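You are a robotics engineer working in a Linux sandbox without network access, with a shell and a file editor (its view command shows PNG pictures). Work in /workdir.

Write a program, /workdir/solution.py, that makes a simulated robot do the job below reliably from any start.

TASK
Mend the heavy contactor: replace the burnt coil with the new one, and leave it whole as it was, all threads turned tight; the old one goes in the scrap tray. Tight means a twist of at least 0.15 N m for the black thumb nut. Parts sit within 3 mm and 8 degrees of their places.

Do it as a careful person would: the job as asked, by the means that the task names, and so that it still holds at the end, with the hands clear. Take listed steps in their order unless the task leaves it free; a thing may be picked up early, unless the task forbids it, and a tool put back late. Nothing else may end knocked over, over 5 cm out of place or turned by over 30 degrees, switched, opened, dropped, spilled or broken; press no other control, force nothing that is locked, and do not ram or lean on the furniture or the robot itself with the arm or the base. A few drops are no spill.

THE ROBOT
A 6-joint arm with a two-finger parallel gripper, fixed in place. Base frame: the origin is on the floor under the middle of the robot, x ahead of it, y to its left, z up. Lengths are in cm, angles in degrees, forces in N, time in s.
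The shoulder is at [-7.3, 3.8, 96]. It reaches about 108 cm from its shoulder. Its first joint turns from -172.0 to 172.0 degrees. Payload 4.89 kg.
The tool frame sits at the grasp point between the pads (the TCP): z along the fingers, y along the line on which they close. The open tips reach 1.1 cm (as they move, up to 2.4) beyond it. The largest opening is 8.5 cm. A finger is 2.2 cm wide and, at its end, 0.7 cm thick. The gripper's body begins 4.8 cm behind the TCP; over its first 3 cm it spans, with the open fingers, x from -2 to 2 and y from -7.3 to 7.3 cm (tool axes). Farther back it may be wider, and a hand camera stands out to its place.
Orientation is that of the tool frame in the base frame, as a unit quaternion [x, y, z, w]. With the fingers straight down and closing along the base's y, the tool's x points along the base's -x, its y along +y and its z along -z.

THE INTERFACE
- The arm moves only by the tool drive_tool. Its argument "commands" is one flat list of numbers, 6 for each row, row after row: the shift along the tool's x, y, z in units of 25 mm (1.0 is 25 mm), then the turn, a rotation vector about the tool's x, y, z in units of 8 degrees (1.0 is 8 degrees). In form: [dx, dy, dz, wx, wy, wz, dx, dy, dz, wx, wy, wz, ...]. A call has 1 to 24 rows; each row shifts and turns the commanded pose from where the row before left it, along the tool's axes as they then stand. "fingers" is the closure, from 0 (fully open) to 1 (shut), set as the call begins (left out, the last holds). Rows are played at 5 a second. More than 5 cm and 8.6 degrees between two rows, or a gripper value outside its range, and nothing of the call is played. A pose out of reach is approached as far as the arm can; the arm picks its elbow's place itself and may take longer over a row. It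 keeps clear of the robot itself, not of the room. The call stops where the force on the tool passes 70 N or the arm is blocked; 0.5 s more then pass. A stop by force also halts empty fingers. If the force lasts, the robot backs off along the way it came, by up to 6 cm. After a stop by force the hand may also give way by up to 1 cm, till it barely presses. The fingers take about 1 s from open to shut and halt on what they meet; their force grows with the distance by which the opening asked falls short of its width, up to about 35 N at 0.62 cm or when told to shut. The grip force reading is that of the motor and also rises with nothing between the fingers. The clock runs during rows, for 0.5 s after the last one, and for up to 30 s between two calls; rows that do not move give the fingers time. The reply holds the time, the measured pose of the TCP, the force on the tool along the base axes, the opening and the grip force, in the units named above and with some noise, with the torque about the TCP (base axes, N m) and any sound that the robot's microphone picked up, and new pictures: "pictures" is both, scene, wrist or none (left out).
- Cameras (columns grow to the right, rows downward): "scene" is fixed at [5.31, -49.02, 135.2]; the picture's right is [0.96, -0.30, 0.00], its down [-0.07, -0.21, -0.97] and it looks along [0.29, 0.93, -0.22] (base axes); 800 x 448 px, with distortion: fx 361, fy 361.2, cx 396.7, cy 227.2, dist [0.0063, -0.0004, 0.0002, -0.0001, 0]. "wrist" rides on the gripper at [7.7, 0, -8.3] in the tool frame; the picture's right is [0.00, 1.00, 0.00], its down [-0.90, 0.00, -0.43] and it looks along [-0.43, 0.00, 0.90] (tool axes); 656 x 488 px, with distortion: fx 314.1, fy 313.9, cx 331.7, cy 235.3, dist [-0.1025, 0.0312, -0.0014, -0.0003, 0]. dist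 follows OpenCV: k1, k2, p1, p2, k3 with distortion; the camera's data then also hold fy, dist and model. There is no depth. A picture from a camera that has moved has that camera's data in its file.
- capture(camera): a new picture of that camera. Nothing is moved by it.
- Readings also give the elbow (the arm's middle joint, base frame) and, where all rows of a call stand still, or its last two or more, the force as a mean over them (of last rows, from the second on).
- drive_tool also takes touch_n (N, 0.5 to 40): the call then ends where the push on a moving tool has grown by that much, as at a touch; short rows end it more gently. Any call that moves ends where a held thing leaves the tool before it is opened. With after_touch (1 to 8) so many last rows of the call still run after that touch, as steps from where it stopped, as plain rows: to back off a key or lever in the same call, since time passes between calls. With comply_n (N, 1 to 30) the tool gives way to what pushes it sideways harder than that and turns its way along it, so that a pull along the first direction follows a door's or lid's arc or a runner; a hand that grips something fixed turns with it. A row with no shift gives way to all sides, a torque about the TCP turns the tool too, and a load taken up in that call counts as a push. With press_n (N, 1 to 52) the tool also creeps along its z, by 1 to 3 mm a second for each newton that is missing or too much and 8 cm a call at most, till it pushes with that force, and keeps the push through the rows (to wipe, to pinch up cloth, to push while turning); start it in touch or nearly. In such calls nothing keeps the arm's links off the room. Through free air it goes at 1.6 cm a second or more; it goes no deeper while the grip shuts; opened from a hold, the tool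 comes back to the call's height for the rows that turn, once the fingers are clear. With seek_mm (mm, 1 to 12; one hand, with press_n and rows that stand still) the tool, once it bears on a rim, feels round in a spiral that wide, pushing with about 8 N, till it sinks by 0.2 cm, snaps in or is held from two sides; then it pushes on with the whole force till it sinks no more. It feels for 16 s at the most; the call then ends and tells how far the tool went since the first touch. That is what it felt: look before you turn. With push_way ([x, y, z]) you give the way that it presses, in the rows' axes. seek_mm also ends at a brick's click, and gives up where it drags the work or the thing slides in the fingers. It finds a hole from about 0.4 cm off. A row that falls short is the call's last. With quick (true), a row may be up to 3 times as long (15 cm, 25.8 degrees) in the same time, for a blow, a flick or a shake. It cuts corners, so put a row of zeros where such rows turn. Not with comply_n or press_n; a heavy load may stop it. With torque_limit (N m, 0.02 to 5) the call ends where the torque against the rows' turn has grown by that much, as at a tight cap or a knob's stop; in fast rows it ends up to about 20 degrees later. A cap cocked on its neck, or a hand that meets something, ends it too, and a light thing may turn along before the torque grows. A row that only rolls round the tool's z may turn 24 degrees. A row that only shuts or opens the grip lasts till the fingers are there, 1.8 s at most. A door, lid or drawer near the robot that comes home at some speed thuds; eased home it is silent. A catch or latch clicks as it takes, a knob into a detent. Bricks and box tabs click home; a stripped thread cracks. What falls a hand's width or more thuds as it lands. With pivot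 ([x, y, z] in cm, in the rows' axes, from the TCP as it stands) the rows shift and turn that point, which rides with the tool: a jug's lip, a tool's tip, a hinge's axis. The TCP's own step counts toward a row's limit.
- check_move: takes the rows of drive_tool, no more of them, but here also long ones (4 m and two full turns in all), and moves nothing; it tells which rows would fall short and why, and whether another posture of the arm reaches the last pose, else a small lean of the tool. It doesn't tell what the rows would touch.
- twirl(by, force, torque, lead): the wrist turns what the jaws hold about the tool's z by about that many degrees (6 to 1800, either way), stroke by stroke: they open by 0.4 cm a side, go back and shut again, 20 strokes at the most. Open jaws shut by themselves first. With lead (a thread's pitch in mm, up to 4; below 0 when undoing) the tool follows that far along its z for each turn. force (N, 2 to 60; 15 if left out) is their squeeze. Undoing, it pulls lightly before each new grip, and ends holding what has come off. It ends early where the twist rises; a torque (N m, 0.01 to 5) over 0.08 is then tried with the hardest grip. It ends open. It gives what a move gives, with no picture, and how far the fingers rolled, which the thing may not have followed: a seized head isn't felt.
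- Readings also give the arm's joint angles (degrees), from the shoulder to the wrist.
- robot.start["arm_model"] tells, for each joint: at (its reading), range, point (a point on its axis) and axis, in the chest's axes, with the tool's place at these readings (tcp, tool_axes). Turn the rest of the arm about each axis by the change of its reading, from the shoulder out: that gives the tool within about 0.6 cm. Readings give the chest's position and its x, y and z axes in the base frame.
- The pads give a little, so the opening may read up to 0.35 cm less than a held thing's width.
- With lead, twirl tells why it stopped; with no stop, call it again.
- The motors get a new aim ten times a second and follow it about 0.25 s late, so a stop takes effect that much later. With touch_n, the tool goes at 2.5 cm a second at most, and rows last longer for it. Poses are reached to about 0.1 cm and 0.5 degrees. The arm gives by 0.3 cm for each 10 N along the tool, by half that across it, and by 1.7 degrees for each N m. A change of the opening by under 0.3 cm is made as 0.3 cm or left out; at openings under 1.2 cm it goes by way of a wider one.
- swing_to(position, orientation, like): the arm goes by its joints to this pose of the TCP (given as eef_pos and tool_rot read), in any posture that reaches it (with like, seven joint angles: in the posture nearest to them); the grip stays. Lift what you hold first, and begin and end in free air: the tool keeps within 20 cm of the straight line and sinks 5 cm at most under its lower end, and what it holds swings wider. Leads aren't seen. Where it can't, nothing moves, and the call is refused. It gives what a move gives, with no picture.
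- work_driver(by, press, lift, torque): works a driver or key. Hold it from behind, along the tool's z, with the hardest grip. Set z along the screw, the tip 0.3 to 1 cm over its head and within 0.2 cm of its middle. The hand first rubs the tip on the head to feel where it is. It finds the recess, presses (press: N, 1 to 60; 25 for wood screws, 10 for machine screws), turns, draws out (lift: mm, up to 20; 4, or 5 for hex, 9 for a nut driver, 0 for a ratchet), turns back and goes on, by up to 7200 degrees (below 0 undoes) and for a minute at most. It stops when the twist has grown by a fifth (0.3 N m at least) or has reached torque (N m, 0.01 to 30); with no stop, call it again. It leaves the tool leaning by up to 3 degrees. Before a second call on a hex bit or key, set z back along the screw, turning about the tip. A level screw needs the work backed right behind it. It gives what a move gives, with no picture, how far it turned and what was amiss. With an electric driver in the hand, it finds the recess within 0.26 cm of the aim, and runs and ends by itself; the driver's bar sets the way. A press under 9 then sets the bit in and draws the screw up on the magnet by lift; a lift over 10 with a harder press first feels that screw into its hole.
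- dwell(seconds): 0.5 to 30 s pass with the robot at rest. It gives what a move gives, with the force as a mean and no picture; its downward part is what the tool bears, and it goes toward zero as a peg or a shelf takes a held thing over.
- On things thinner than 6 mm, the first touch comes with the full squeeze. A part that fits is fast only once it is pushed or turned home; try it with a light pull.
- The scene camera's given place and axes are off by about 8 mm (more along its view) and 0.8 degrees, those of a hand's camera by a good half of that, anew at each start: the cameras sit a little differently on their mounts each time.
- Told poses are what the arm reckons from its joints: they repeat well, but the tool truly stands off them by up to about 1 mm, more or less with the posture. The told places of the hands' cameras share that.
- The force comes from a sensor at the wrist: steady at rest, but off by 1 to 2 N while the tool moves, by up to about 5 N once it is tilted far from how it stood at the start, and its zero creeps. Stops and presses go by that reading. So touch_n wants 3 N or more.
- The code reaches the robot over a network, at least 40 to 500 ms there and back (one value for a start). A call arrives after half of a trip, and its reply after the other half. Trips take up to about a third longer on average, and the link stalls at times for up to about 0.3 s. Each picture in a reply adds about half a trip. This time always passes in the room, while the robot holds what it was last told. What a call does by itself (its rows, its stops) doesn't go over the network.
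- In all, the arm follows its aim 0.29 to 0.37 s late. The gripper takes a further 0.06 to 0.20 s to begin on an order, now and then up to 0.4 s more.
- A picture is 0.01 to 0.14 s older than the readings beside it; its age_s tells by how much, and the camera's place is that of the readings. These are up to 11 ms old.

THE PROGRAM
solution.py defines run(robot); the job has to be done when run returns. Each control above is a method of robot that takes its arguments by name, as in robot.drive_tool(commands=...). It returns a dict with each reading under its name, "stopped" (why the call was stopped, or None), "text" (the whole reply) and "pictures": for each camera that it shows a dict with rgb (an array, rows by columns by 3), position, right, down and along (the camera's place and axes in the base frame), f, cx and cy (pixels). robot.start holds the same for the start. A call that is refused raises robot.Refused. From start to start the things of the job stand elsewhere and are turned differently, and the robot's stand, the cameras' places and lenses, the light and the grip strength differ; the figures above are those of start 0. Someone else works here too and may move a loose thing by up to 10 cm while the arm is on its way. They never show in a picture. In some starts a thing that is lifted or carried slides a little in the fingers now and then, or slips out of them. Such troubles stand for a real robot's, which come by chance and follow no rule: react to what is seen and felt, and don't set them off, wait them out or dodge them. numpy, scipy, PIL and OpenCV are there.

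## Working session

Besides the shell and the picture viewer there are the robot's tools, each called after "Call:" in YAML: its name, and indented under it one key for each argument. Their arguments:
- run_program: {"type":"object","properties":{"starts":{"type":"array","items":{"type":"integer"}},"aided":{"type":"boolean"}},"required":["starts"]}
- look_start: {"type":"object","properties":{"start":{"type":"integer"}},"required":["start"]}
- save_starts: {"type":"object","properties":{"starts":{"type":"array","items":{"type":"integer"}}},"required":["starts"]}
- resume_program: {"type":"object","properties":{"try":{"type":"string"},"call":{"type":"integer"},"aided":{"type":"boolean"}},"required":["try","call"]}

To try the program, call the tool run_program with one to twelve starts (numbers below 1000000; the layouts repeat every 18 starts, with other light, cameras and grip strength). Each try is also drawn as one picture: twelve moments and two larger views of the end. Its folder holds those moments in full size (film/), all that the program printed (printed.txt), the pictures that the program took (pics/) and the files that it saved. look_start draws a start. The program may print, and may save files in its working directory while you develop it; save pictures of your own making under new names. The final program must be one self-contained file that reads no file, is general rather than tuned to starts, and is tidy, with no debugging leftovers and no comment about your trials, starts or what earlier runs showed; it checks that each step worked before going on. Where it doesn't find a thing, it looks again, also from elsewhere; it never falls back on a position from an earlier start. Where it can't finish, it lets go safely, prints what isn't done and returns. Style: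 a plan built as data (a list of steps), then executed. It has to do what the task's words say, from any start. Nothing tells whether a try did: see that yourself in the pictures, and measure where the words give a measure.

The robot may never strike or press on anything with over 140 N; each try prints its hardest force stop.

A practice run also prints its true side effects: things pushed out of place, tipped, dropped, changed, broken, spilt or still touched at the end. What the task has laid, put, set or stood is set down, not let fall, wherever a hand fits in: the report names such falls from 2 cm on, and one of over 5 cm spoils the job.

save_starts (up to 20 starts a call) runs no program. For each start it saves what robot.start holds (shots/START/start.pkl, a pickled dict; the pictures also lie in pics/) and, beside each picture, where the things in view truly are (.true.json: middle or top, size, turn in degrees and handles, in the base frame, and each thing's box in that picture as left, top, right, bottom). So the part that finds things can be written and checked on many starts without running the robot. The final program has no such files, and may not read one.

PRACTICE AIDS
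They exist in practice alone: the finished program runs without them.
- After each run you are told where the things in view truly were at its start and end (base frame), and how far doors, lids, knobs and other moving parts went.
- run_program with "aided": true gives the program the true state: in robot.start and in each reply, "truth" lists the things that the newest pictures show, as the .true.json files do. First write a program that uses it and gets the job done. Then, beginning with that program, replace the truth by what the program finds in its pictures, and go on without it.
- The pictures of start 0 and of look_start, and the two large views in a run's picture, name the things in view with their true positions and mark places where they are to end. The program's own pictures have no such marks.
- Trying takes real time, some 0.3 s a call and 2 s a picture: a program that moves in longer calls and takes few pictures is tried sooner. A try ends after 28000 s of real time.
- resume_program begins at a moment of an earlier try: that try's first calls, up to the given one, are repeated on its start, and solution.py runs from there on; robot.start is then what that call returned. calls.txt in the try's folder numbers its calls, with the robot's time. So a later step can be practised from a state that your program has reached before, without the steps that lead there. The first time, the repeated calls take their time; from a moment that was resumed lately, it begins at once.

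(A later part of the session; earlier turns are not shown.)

View /workdir/m0.png

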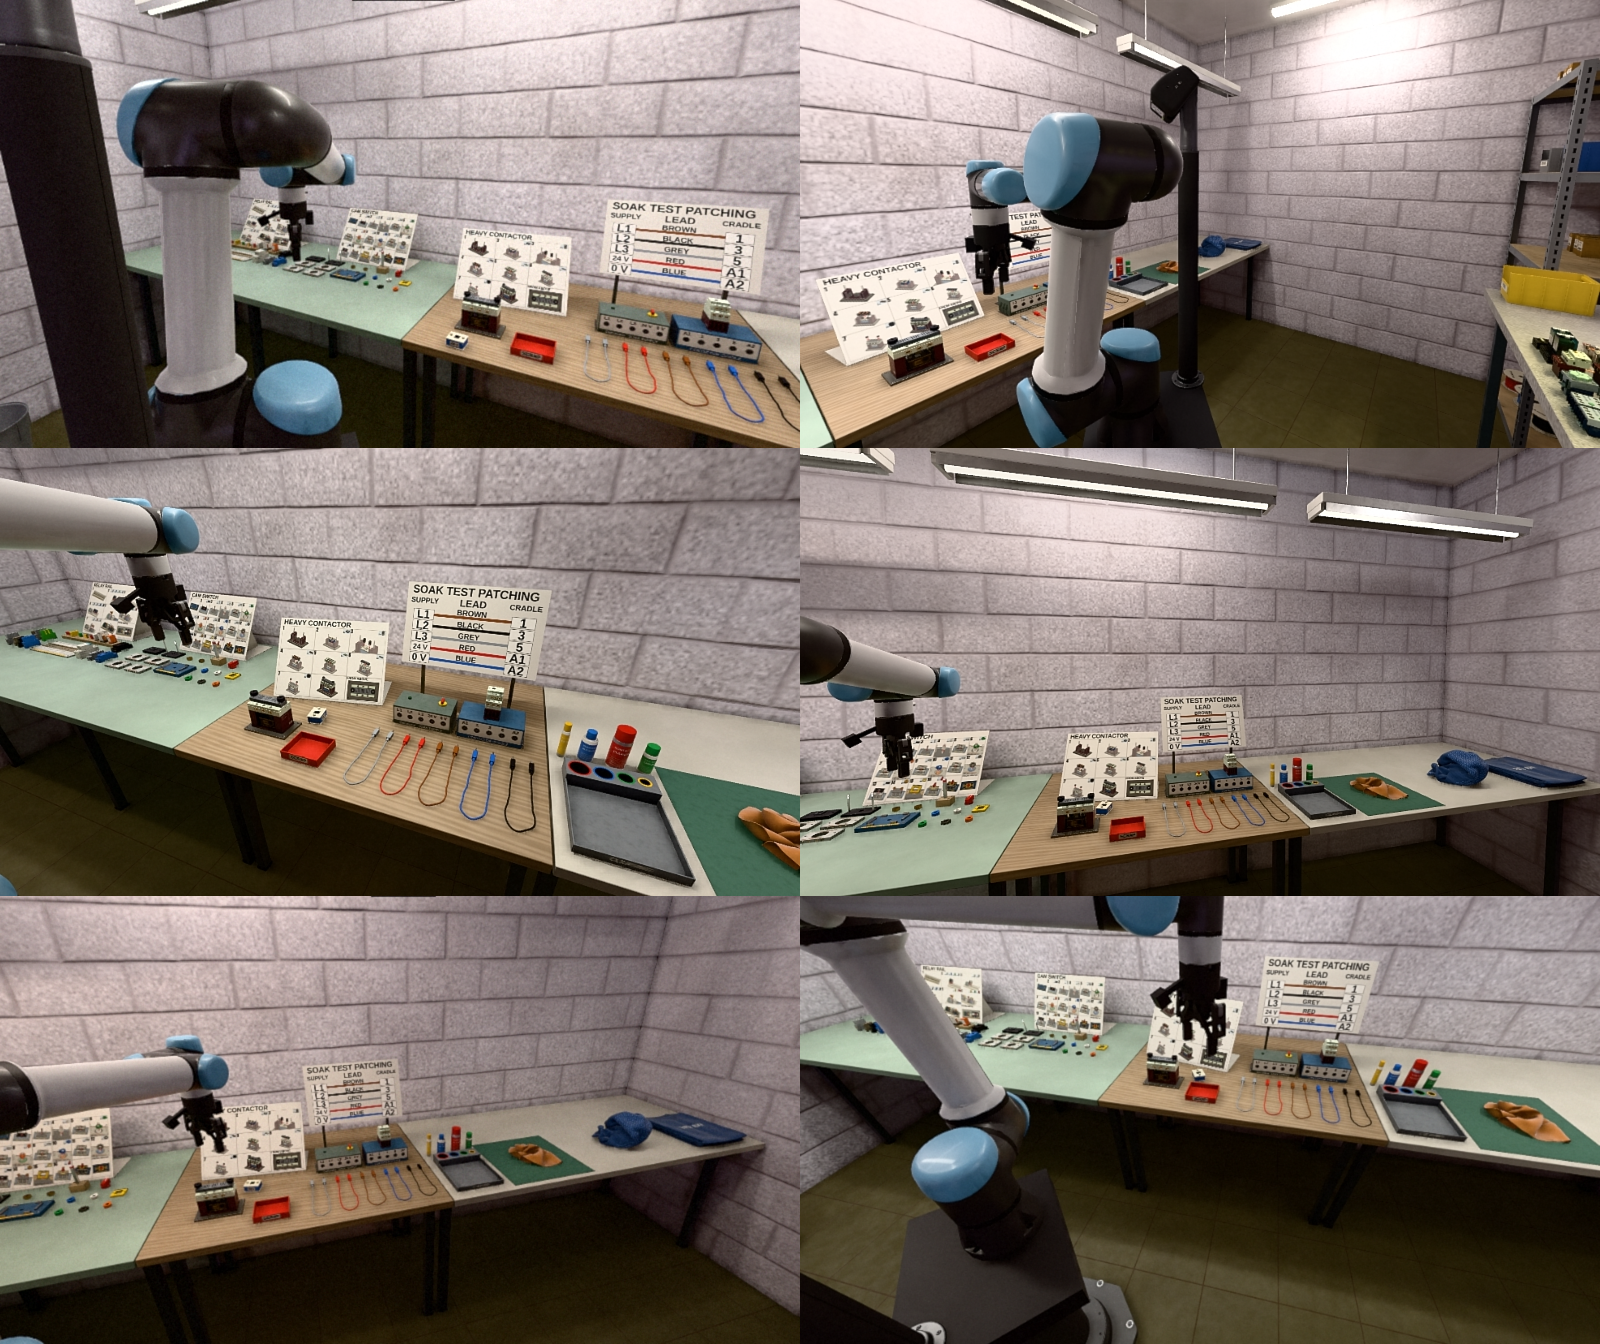

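View /workdir/m1.png

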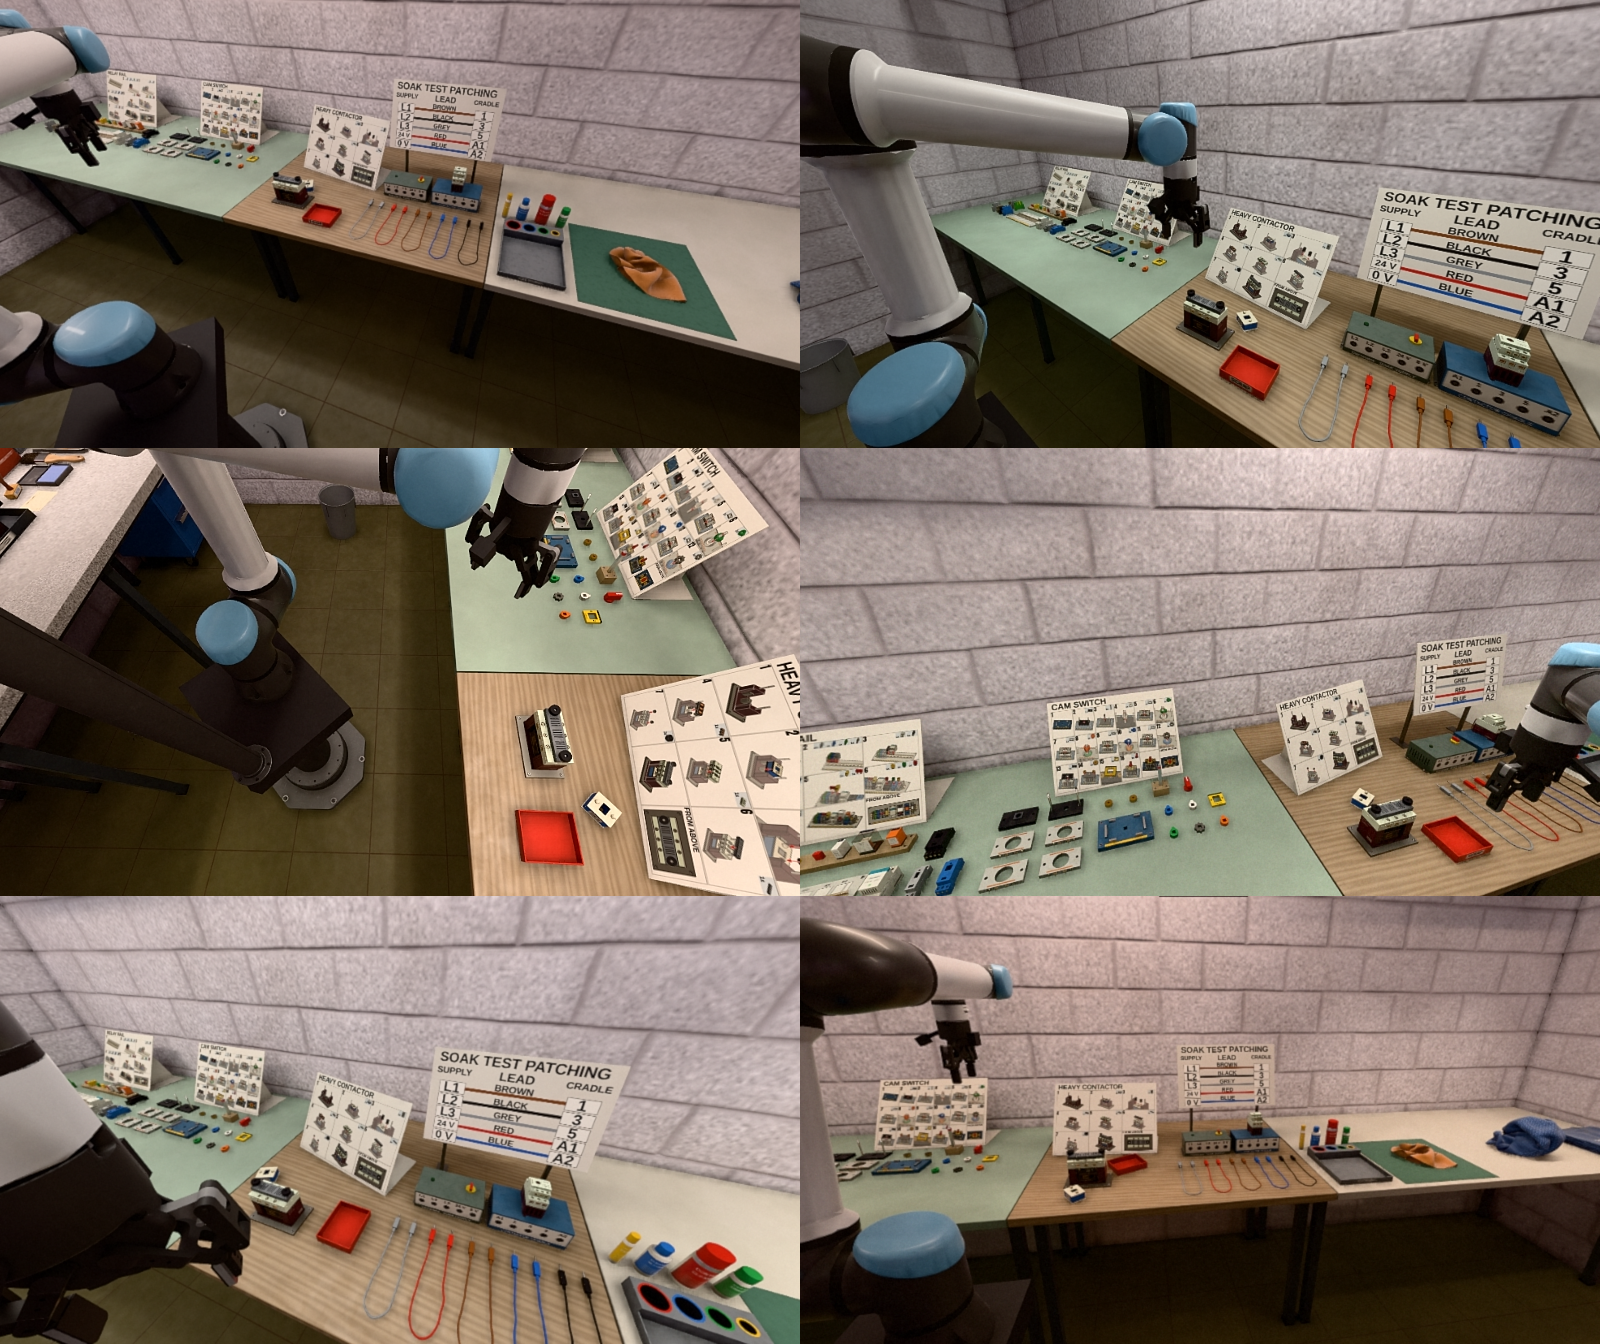

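View /workdir/m2.png

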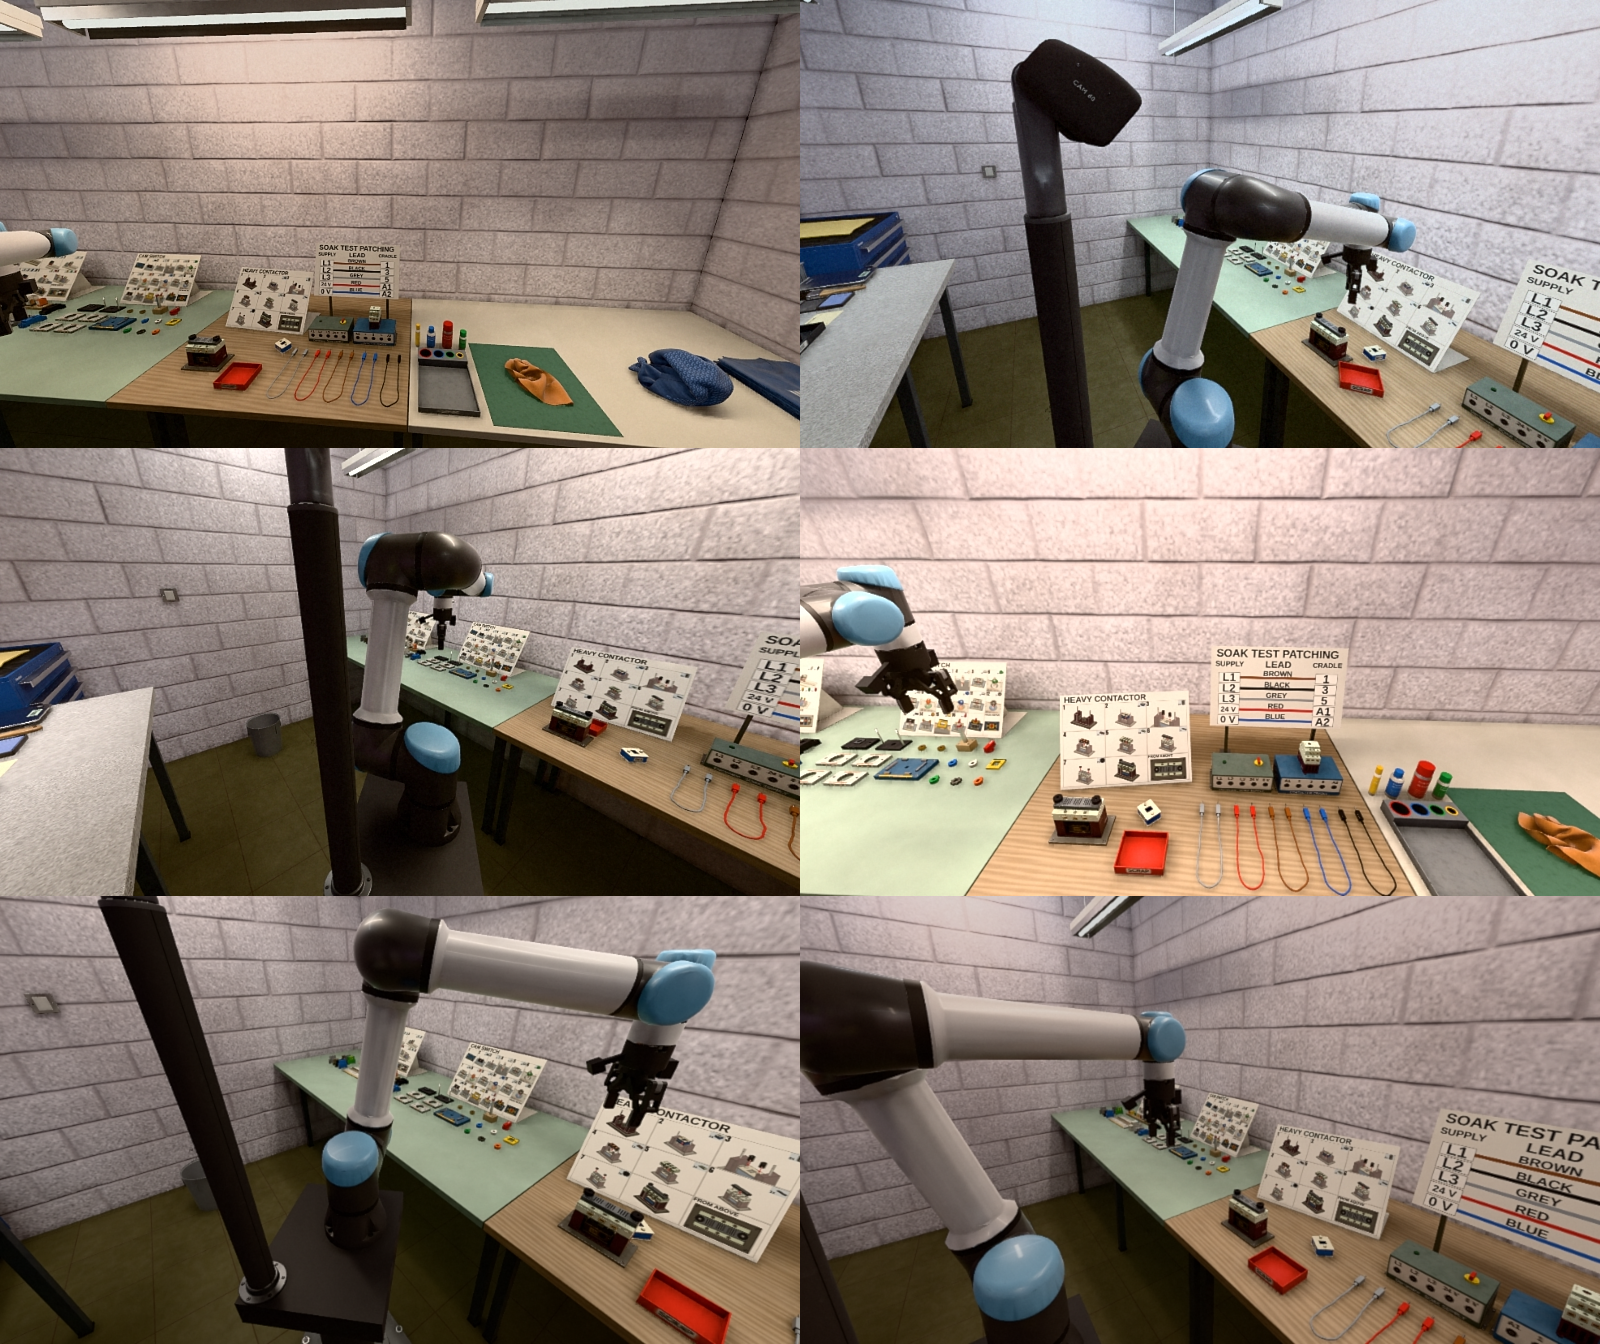

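```bash
cd /workdir; cat > lib0.py <<'EOF'
import numpy as np, cv2, pickle, json
from scipy.spatial.transform import Rotation as Rot

def Rdown(yaw):
    """fingers down; yaw = heading in which the camera looks (-tool x)."""
    c,s=np.cos(np.radians(yaw)),np.sin(np.radians(yaw))
    return np.array([[-c,-s,0],[-s,c,0],[0,0,-1.]])
def Rtilt(yaw,pitch):
    # pitch>0: fingers point forward
    return Rdown(yaw)@Rot.from_euler('y',-pitch,degrees=True).as_matrix()

class Arm:
    def __init__(s,robot):
        s.r=robot; s.take(robot.start); s.n=0
    def take(s,rep):
        s.rep=rep; s.p=np.array(rep['eef_pos'],float); s.R=Rot.from_quat(rep['tool_rot']).as_matrix(); return rep
    def rows(s,p,R,step=4.0,ang=7.5,p0=None,R0=None):
        p0=s.p if p0 is None else p0; R0=s.R if R0 is None else R0
        rv=Rot.from_matrix(R0.T@R).as_rotvec()
        n=max(1,int(np.ceil(max(np.linalg.norm(p-p0)/step,np.degrees(np.linalg.norm(rv))/ang))))
        out=[];Rc=R0
        for i in range(n):
            d=Rc.T@(p-p0)/n
            out.append(list(d/2.5)+list(np.degrees(rv)/n/8))
            Rc=Rc@Rot.from_rotvec(rv/n).as_matrix()
        return out
    def go(s,p,R=None,step=4.0,ang=7.5,show=False,**kw):
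        R=s.R if R is None else R
        rows=s.rows(np.array(p,float),R,step,ang)
        for i in range(0,len(rows),24):
            rep=s.take(s.r.drive_tool(commands=[float(x) for r in rows[i:i+24] for x in r],**kw))
            if rep['stopped']: print('STOP',rep['stopped']); break
        if show: print(rep['text'])
        return rep
    def drive(s,rows,show=True,**kw):
        rep=s.take(s.r.drive_tool(commands=[float(x) for r in rows for x in r],**kw))
        if show: s.brief()
        return rep
    def brief(s,tag=''):
        r=s.rep
        print(tag,'t',r['time'],'p',r['eef_pos'],'F',r['wrist_force'],'T',r['torque'],'w',r['gripper_width'],'g',r['grip_force'],'stop',r['stopped'],[ (k,r[k]) for k in r if k not in ('time','eef_pos','wrist_force','torque','gripper_width','grip_force','stopped','text','pictures','truth','tool_rot','joint angles','elbow','chest position','chest axes','arm_model')])
    def snap(s,name):
        rep=s.r.capture(camera='wrist')
        pic=rep['pictures']['wrist']
        pickle.dump(dict(pic=pic,p=s.p,R=s.R,truth=rep.get('truth')),open(name+'.pkl','wb'))
        cv2.imwrite(name+'.png',pic['rgb'][:,:,::-1])
        return rep
    def look(s,target,dist,yaw,pitch):
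        R=Rtilt(yaw,pitch)
        al=R@np.array([-0.43,0,0.9025]); cam=np.array(target)-al*dist
        return cam-R@np.array([7.7,0,-8.3]),R
EOF
cat lib0.py > solution.py; cat >> solution.py <<'EOF'

def run(robot):
    a=Arm(robot)
    print(robot.start.get('truth'))
    C=np.array([67.2,9.2,82.]); L=np.array([90.8,26.7,87.3])
    ly=51; u=np.array([np.cos(np.radians(-39)),np.sin(np.radians(-39)),0]); f=np.array([np.cos(np.radians(51)),np.sin(np.radians(51)),0])
    p,R=a.look(L,34,ly,25); print(p); a.go(p,R,show=True); rep=a.snap('leaf'); print(rep.keys(), rep['text'])
    k=0
    for h,dz in ((7,8),(0,0),(-6,-7)):
        for w in (-13,0,13):
            p,R=a.look(L+u*w+f*h*0.7+np.array([0,0,dz]),21,ly,15 if h>-1 else 0); print(p)
            a.go(p,R); a.snap(f'leaf{k}'); k+=1
    a.go(a.p+np.array([0,0,8]))
    p,R=a.look(C,22,45,0); a.go(p,R,show=True); a.snap('c0')
    p,R=a.look(C,22,45,-25); a.go(p,R); a.snap('c1')
    p,R=a.look(C-np.array([0,0,2]),22,45,35); a.go(p,R); a.snap('c2')
    p,R=a.look(C,22,45,0); a.go(p,R)
    p,R=a.look(C,22,-45,10); a.go(p,R); a.snap('c3')
    p,R=a.look([78.2,12.7,77],24,-45,-10); a.go(p,R); a.snap('c4')
EOF
```

```text
(no output)
```

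Call:
run_program:
  starts: [16]
  aided: true

```text
start 16: the program ran to its end; ended at 34 s after 32 calls; force stops 0; side effects: none; picture: runs/002_start16/film.png
truly, at the start (base frame, cm): new coil middle [78.2, 12.7, 75.7], turned 90.0 degrees; terminal head middle [67.2, 9.2, 82.2], turned -45.0 degrees; arc cover middle [67.2, 9.2, 84.1], turned -45.0 degrees; black thumb nut middle [63.6, 12.8, 85.5], turned -45.0 degrees; black thumb nut middle [70.8, 5.6, 85.5], turned -45.0 degrees; burnt coil middle [67.2, 9.2, 77.5], turned -45.0 degrees; scrap tray top [75.3, -8.1, 74.4], turned 135.0 degrees; contactor leaflet middle [90.8, 26.7, 87.3], turned -39.0 degrees; scrap tray middle [75.3, -8.1, 75.3], turned -45.0 degrees
truly, at the end (base frame, cm): new coil middle [78.2, 12.7, 75.7], turned 90.0 degrees; terminal head middle [67.2, 9.2, 82.2], turned -45.0 degrees; arc cover middle [67.2, 9.2, 84.1], turned -45.0 degrees; black thumb nut middle [63.6, 12.8, 85.5], turned -45.0 degrees; black thumb nut middle [70.8, 5.6, 85.5], turned -45.0 degrees; burnt coil middle [67.2, 9.2, 77.5], turned -45.0 degrees; scrap tray top [75.3, -8.1, 74.4], turned 135.0 degrees; contactor leaflet middle [90.8, 26.7, 87.3], turned -39.0 degrees; scrap tray middle [75.3, -8.1, 75.3], turned -45.0 degrees; grey plug middle [96.1, -8.1, 74.6], turned -45.0 degrees; grey lead middle [88.7, -18.9, 74.3]
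[{'name': 'new coil', 'centre': [78.2, 12.7, 75.7], 'size': [5.8, 4.6, 3.5], 'yaw': 90.0, 'tilt': 0, 'foot_top_z': [74.0, 77.5]}, {'name': 'terminal head', 'centre': [67.2, 9.2, 82.2], 'size': [12.0, 5.6, 2.4], 'yaw': -45.0, 'tilt': 0, 'foot_top_z': [81.0, 83.4]}, {'name': 'arc cover', 'centre': [67.2, 9.2, 84.1], 'size': [12.0, 3.0, 1.4], 'yaw': -45.0, 'tilt': 0, 'foot_top_z': [83.4, 84.8]}, {'name': 'black thumb nut', 'centre': [63.6, 12.8, 85.5], 'size': [2.4, 2.4, 1.4], 'yaw': -45.0, 'tilt': 0, 'foot_top_z': [84.8, 86.2]}, {'name': 'black thumb nut', 'centre': [70.8, 5.6, 85.5], 'size': [2.4, 2.4, 1.4], 'yaw': -45.0, 'tilt': 0, 'foot_top_z': [84.8, 86.2]}, {'name': 'burnt coil', 'centre': [67.2, 9.2, 77.5], 'size': [5.8, 4.6, 3.5], 'yaw': -45.0, 'tilt': 0, 'foot_top_z': [75.8, 79.3]}, {'name': 'scrap tray', 'top': [75.3, -8.1, 74.4], 'size': [11.2, 9.2], 'yaw': 135.0}, {'name': 'contactor leaflet', 'centre': [90.8, 26.7, 87.3], 'size': [42.0, 19.3, 26.5], 'yaw': -39.0, 'tilt': 0, 'foot_top_z': [74.0, 100.5]}, {'name': 'scrap tray', 'centre': [75.3, -8.1, 75.3], 'size': [12.0, 10.0, 2.6], 'yaw': -45.0, 'tilt': 0, 'foot_top_z': [74.0, 76.6]}]
[ 80.89955699  14.47397107 104.66318144]
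time: 2.3
eef_pos: [80.96, 14.43, 104.65]
tool_rot: [-0.419, 0.882, 0.09, 0.196]
wrist_force: [0.1, 0.8, -1.2]
torque: [-0.04, -0.02, 0.01]
gripper_width: 8.51
grip_force: 0.1
joint angles: [-5.7, 27.7, 0.0, 76.4, 118.7, 69.6, -53.9]
elbow: [25.7, -1.29, 133.59]
joints allow a turn about the tool's z of: [230.0, -120.0]
chest position: [0.01, -0.0, 96.0]
chest axes: [[1.0, 0.0, -0.0001], [0.0, 1.0, 0.0], [0.0001, 0.0, 1.0]]
dict_keys(['stopped', 'text', 'taken', 'truth', 'pictures']) taken
[ 81.23721595  35.54814965 105.24529553]
[ 91.34011345  27.36698457 105.24529553]
[101.44301095  19.18581948 105.24529553]
[78.15354604 31.74013444 97.24529553]
[88.25644354 23.55896936 97.24529553]
[98.35934104 15.37780427 97.24529553]
[77.21696074 30.58354792 90.9525    ]
[87.31985824 22.40238283 90.9525    ]
[97.42275574 14.22121775 90.9525    ]
time: 23.2
eef_pos: [65.87, 8.07, 93.57]
tool_rot: [-0.382, 0.924, 0.0, 0.001]
wrist_force: [0.3, 0.1, 0.2]
torque: [-0.01, 0.05, 0.0]
gripper_width: 8.51
grip_force: 0.0
joint angles: [-5.2, 19.6, 0.0, 98.2, 117.8, 89.9, -50.0]
elbow: [20.2, -0.6, 135.99]
joints allow a turn about the tool's z of: [220.0, -120.0]
chest position: [-0.02, -0.0, 96.0]
chest axes: [[1.0, 0.0, 0.0001], [0.0, 1.0, 0.0], [-0.0001, 0.0, 1.0]]
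```

```bash
cd /workdir/runs/002_start16; ls . pics film; cat calls.txt | head -20; python3 -c "
import cv2,numpy as np
im=[cv2.imread(f'leaf{k}.png') for k in range(9)]
cv2.imwrite('/workdir/v.png',np.vstack([np.hstack(im[j*3:j*3+3]) for j in range(3)]))
cv2.imwrite('/workdir/v2.png',cv2.resize(cv2.imread('leaf.png'),None,fx=2,fy=2,interpolation=cv2.INTER_CUBIC))
"
```

```text
.:
c0.pkl
c0.png
c1.pkl
c1.png
c2.pkl
c2.png
c3.pkl
c3.png
c4.pkl
c4.png
calls.txt
film
film.png
leaf.pkl
leaf.png
leaf0.pkl
leaf0.png
leaf1.pkl
leaf1.png
leaf2.pkl
leaf2.png
leaf3.pkl
leaf3.png
leaf4.pkl
leaf4.png
leaf5.pkl
leaf5.png
leaf6.pkl
leaf6.png
leaf7.pkl
leaf7.png
leaf8.pkl
leaf8.png
pics
printed.txt
solution.py

film:
00_0s.png
01_6s.png
02_6s.png
03_12s.png
04_12s.png
05_20s.png
06_20s.png
07_25s.png
08_25s.png
09_32s.png
10_32s.png
11_34s.png

pics:
000_scene.json
000_scene.png
000_wrist.json
000_wrist.png
002_wrist.json
002_wrist.png
004_wrist.json
004_wrist.png
007_wrist.json
007_wrist.png
009_wrist.json
009_wrist.png
011_wrist.json
011_wrist.png
013_wrist.json
013_wrist.png
016_wrist.json
016_wrist.png
018_wrist.json
018_wrist.png
020_wrist.json
020_wrist.png
023_wrist.json
023_wrist.png
026_wrist.json
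026_wrist.png
029_wrist.json
029_wrist.png
031_wrist.json
031_wrist.png
035_wrist.json
035_wrist.png
037_wrist.json
037_wrist.png
1 2.3 s drive_tool
2 2.3 s capture
3 4.3 s drive_tool
4 4.3 s capture
5 5.9 s drive_tool
6 6.0 s capture
7 7.2 s drive_tool
8 7.3 s capture
9 9.2 s drive_tool
10 9.2 s capture
11 10.8 s drive_tool
12 10.8 s capture
13 12.3 s drive_tool
14 12.4 s capture
15 14.5 s drive_tool
16 14.6 s capture
17 17.0 s drive_tool
18 17.0 s capture
19 19.7 s drive_tool
20 19.8 s capture
```

View /workdir/v2.png

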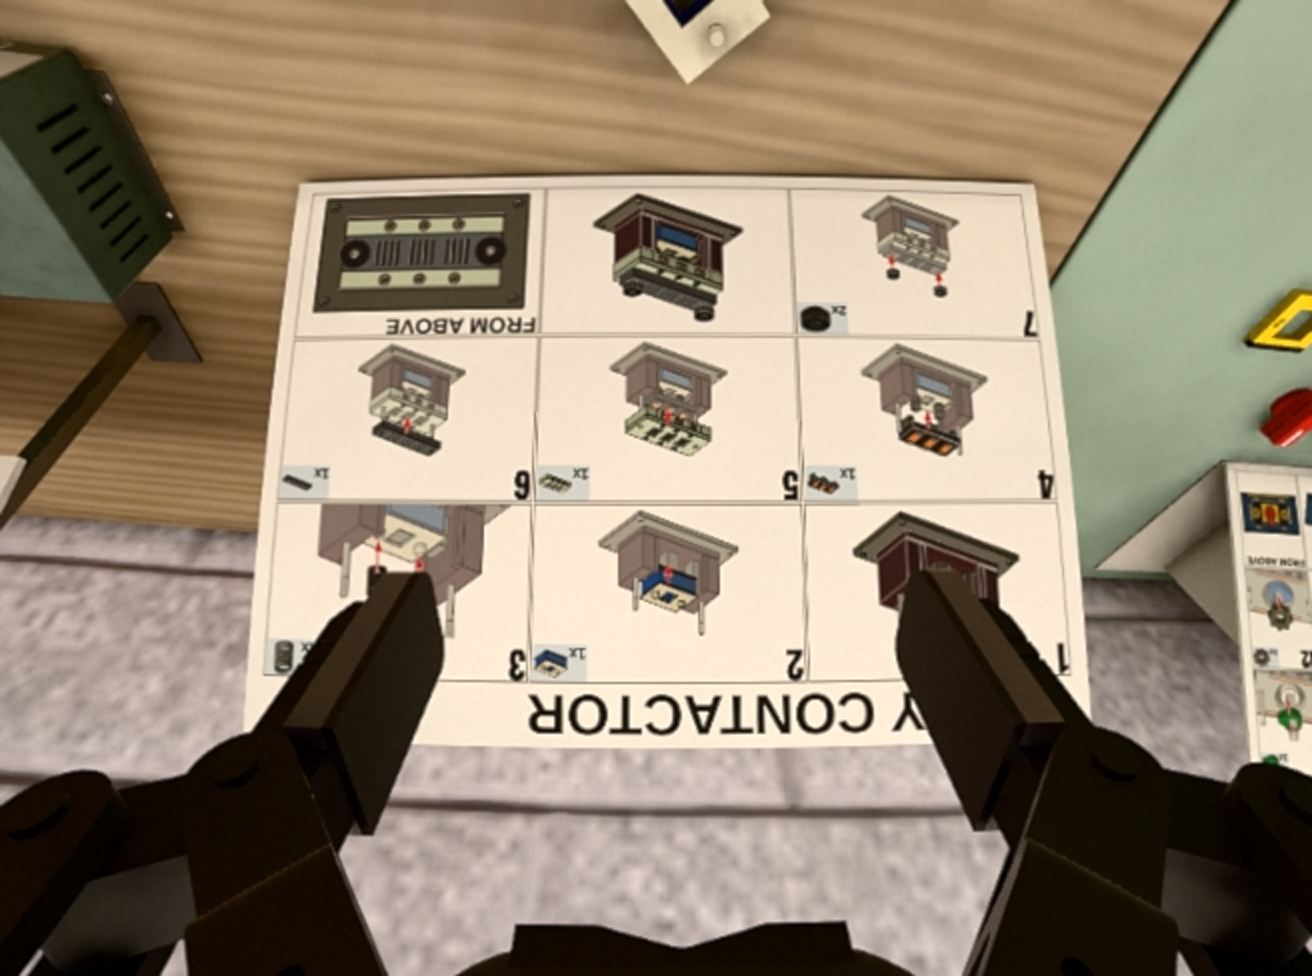

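View /workdir/v.png

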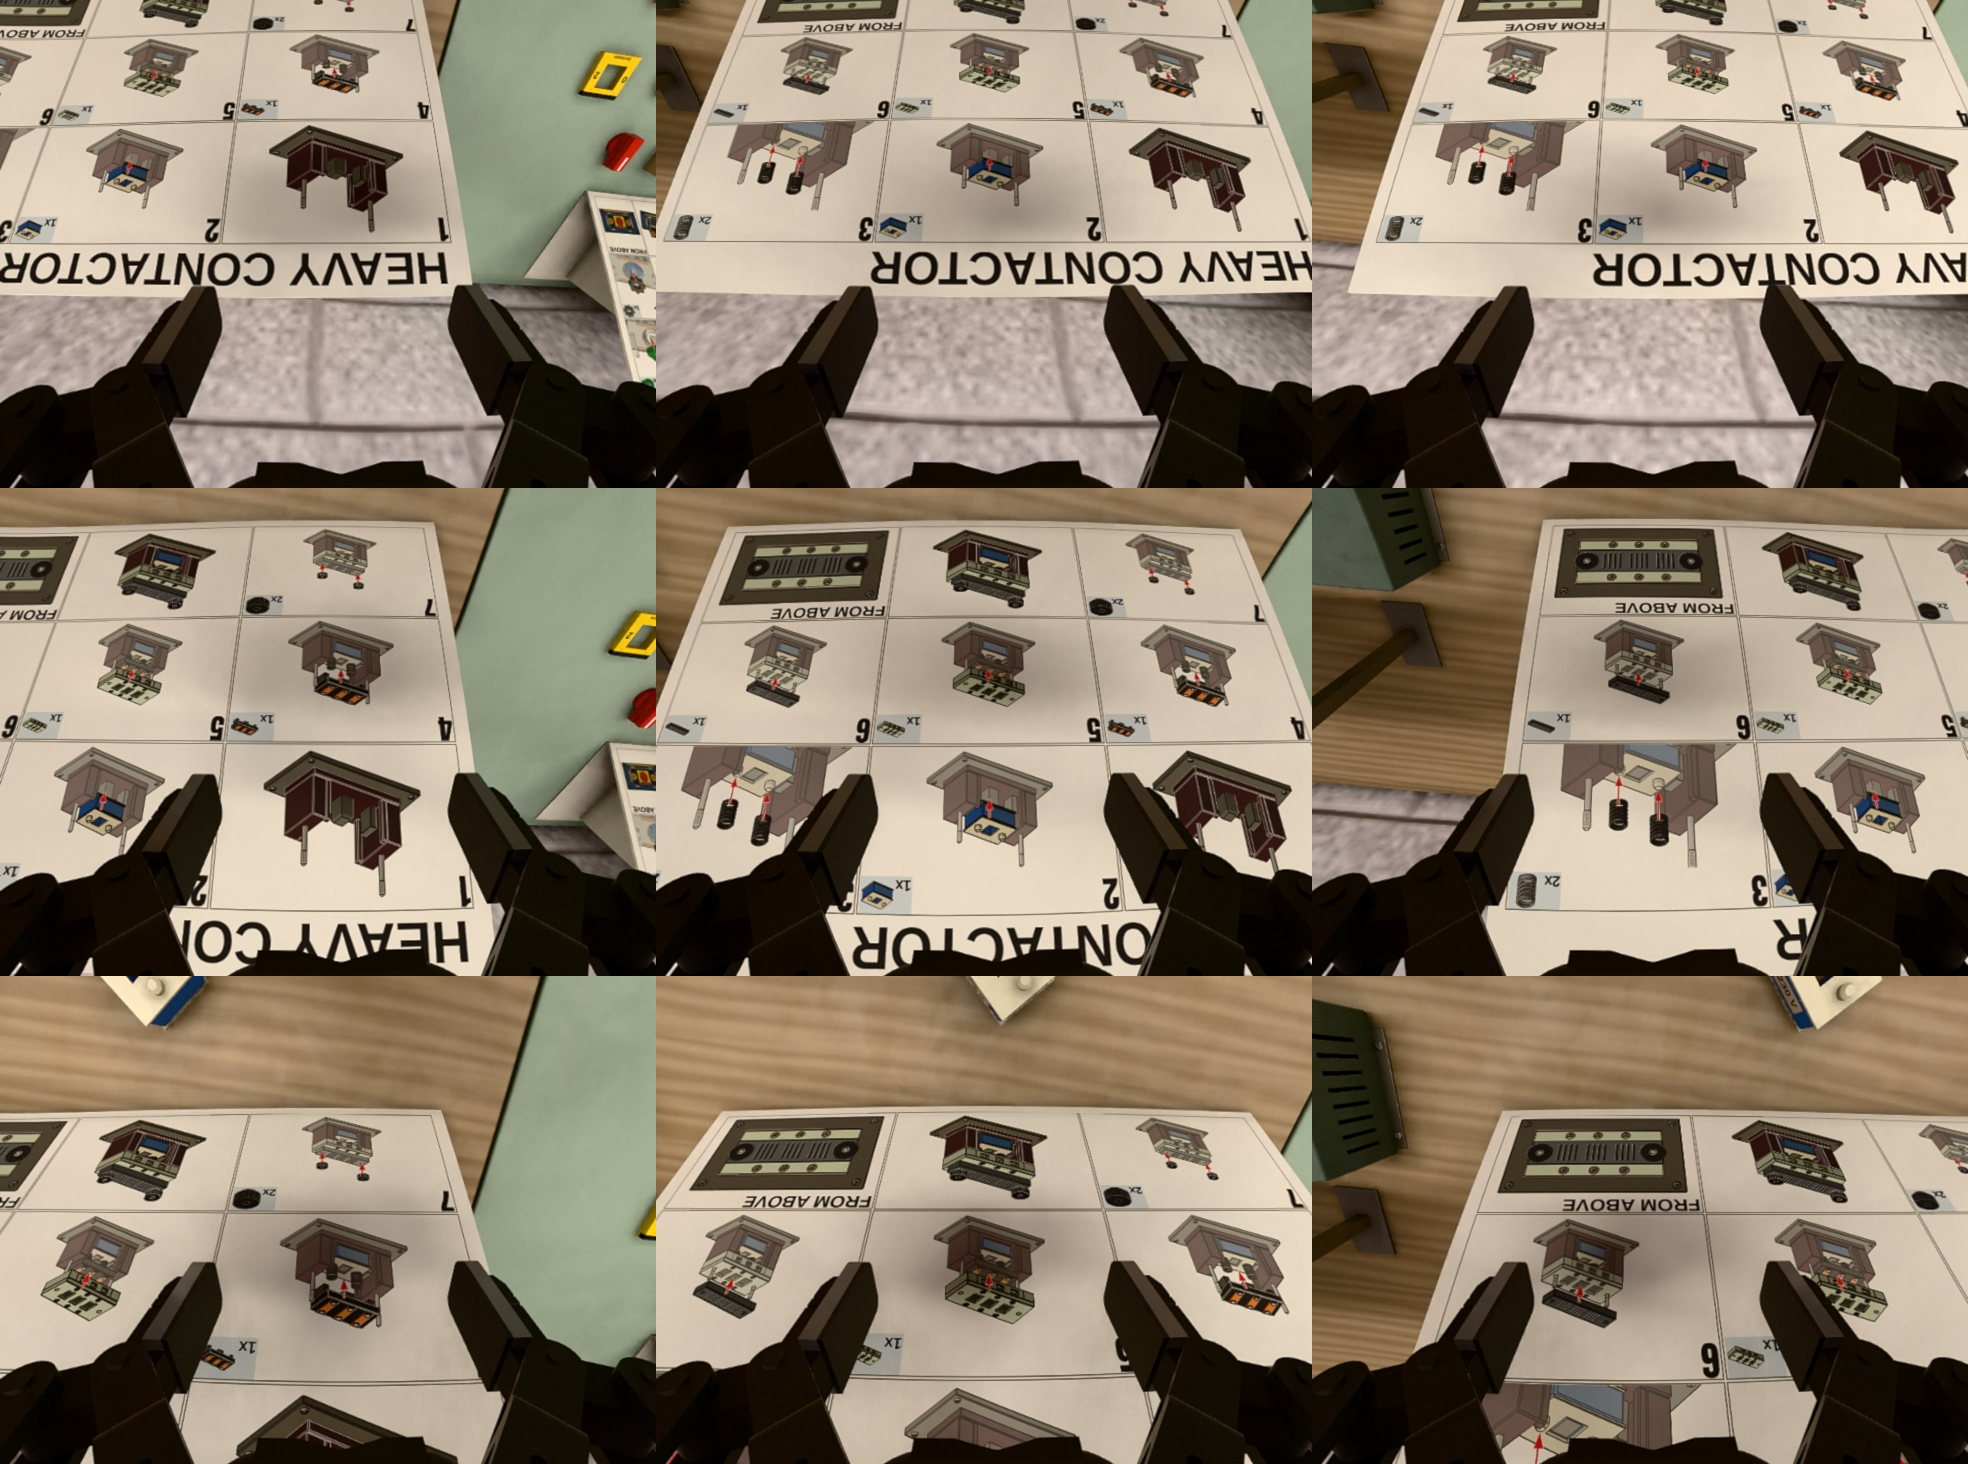

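```bash
cd /workdir/runs/002_start16; python3 -c "
import cv2,numpy as np
def c(k,x,y,w=170,h=150):
    im=cv2.imread(f'leaf{k}.png')[y-h//2:y+h//2,x-w//2:x+w//2][::-1,::-1]
    return cv2.resize(im,(595,525),interpolation=cv2.INTER_CUBIC)
a=[c(3,340,335),c(4,335,325),c(5,330,325),c(6,345,295),c(7,335,295),c(8,265,295)]
cv2.imwrite('/workdir/v.png',np.vstack([np.hstack(a[:3]),np.hstack(a[3:])]))
im=[cv2.imread(f'c{k}.png') for k in range(5)]
im=[cv2.resize(i[60:360,130:530],None,fx=2,fy=2,interpolation=cv2.INTER_CUBIC) for i in im]
cv2.imwrite('/workdir/v2.png',np.vstack([np.hstack(im[:2]),np.hstack(im[2:4]),np.hstack([im[4],im[4]*0])]))
"
```

```text
(no output)
```

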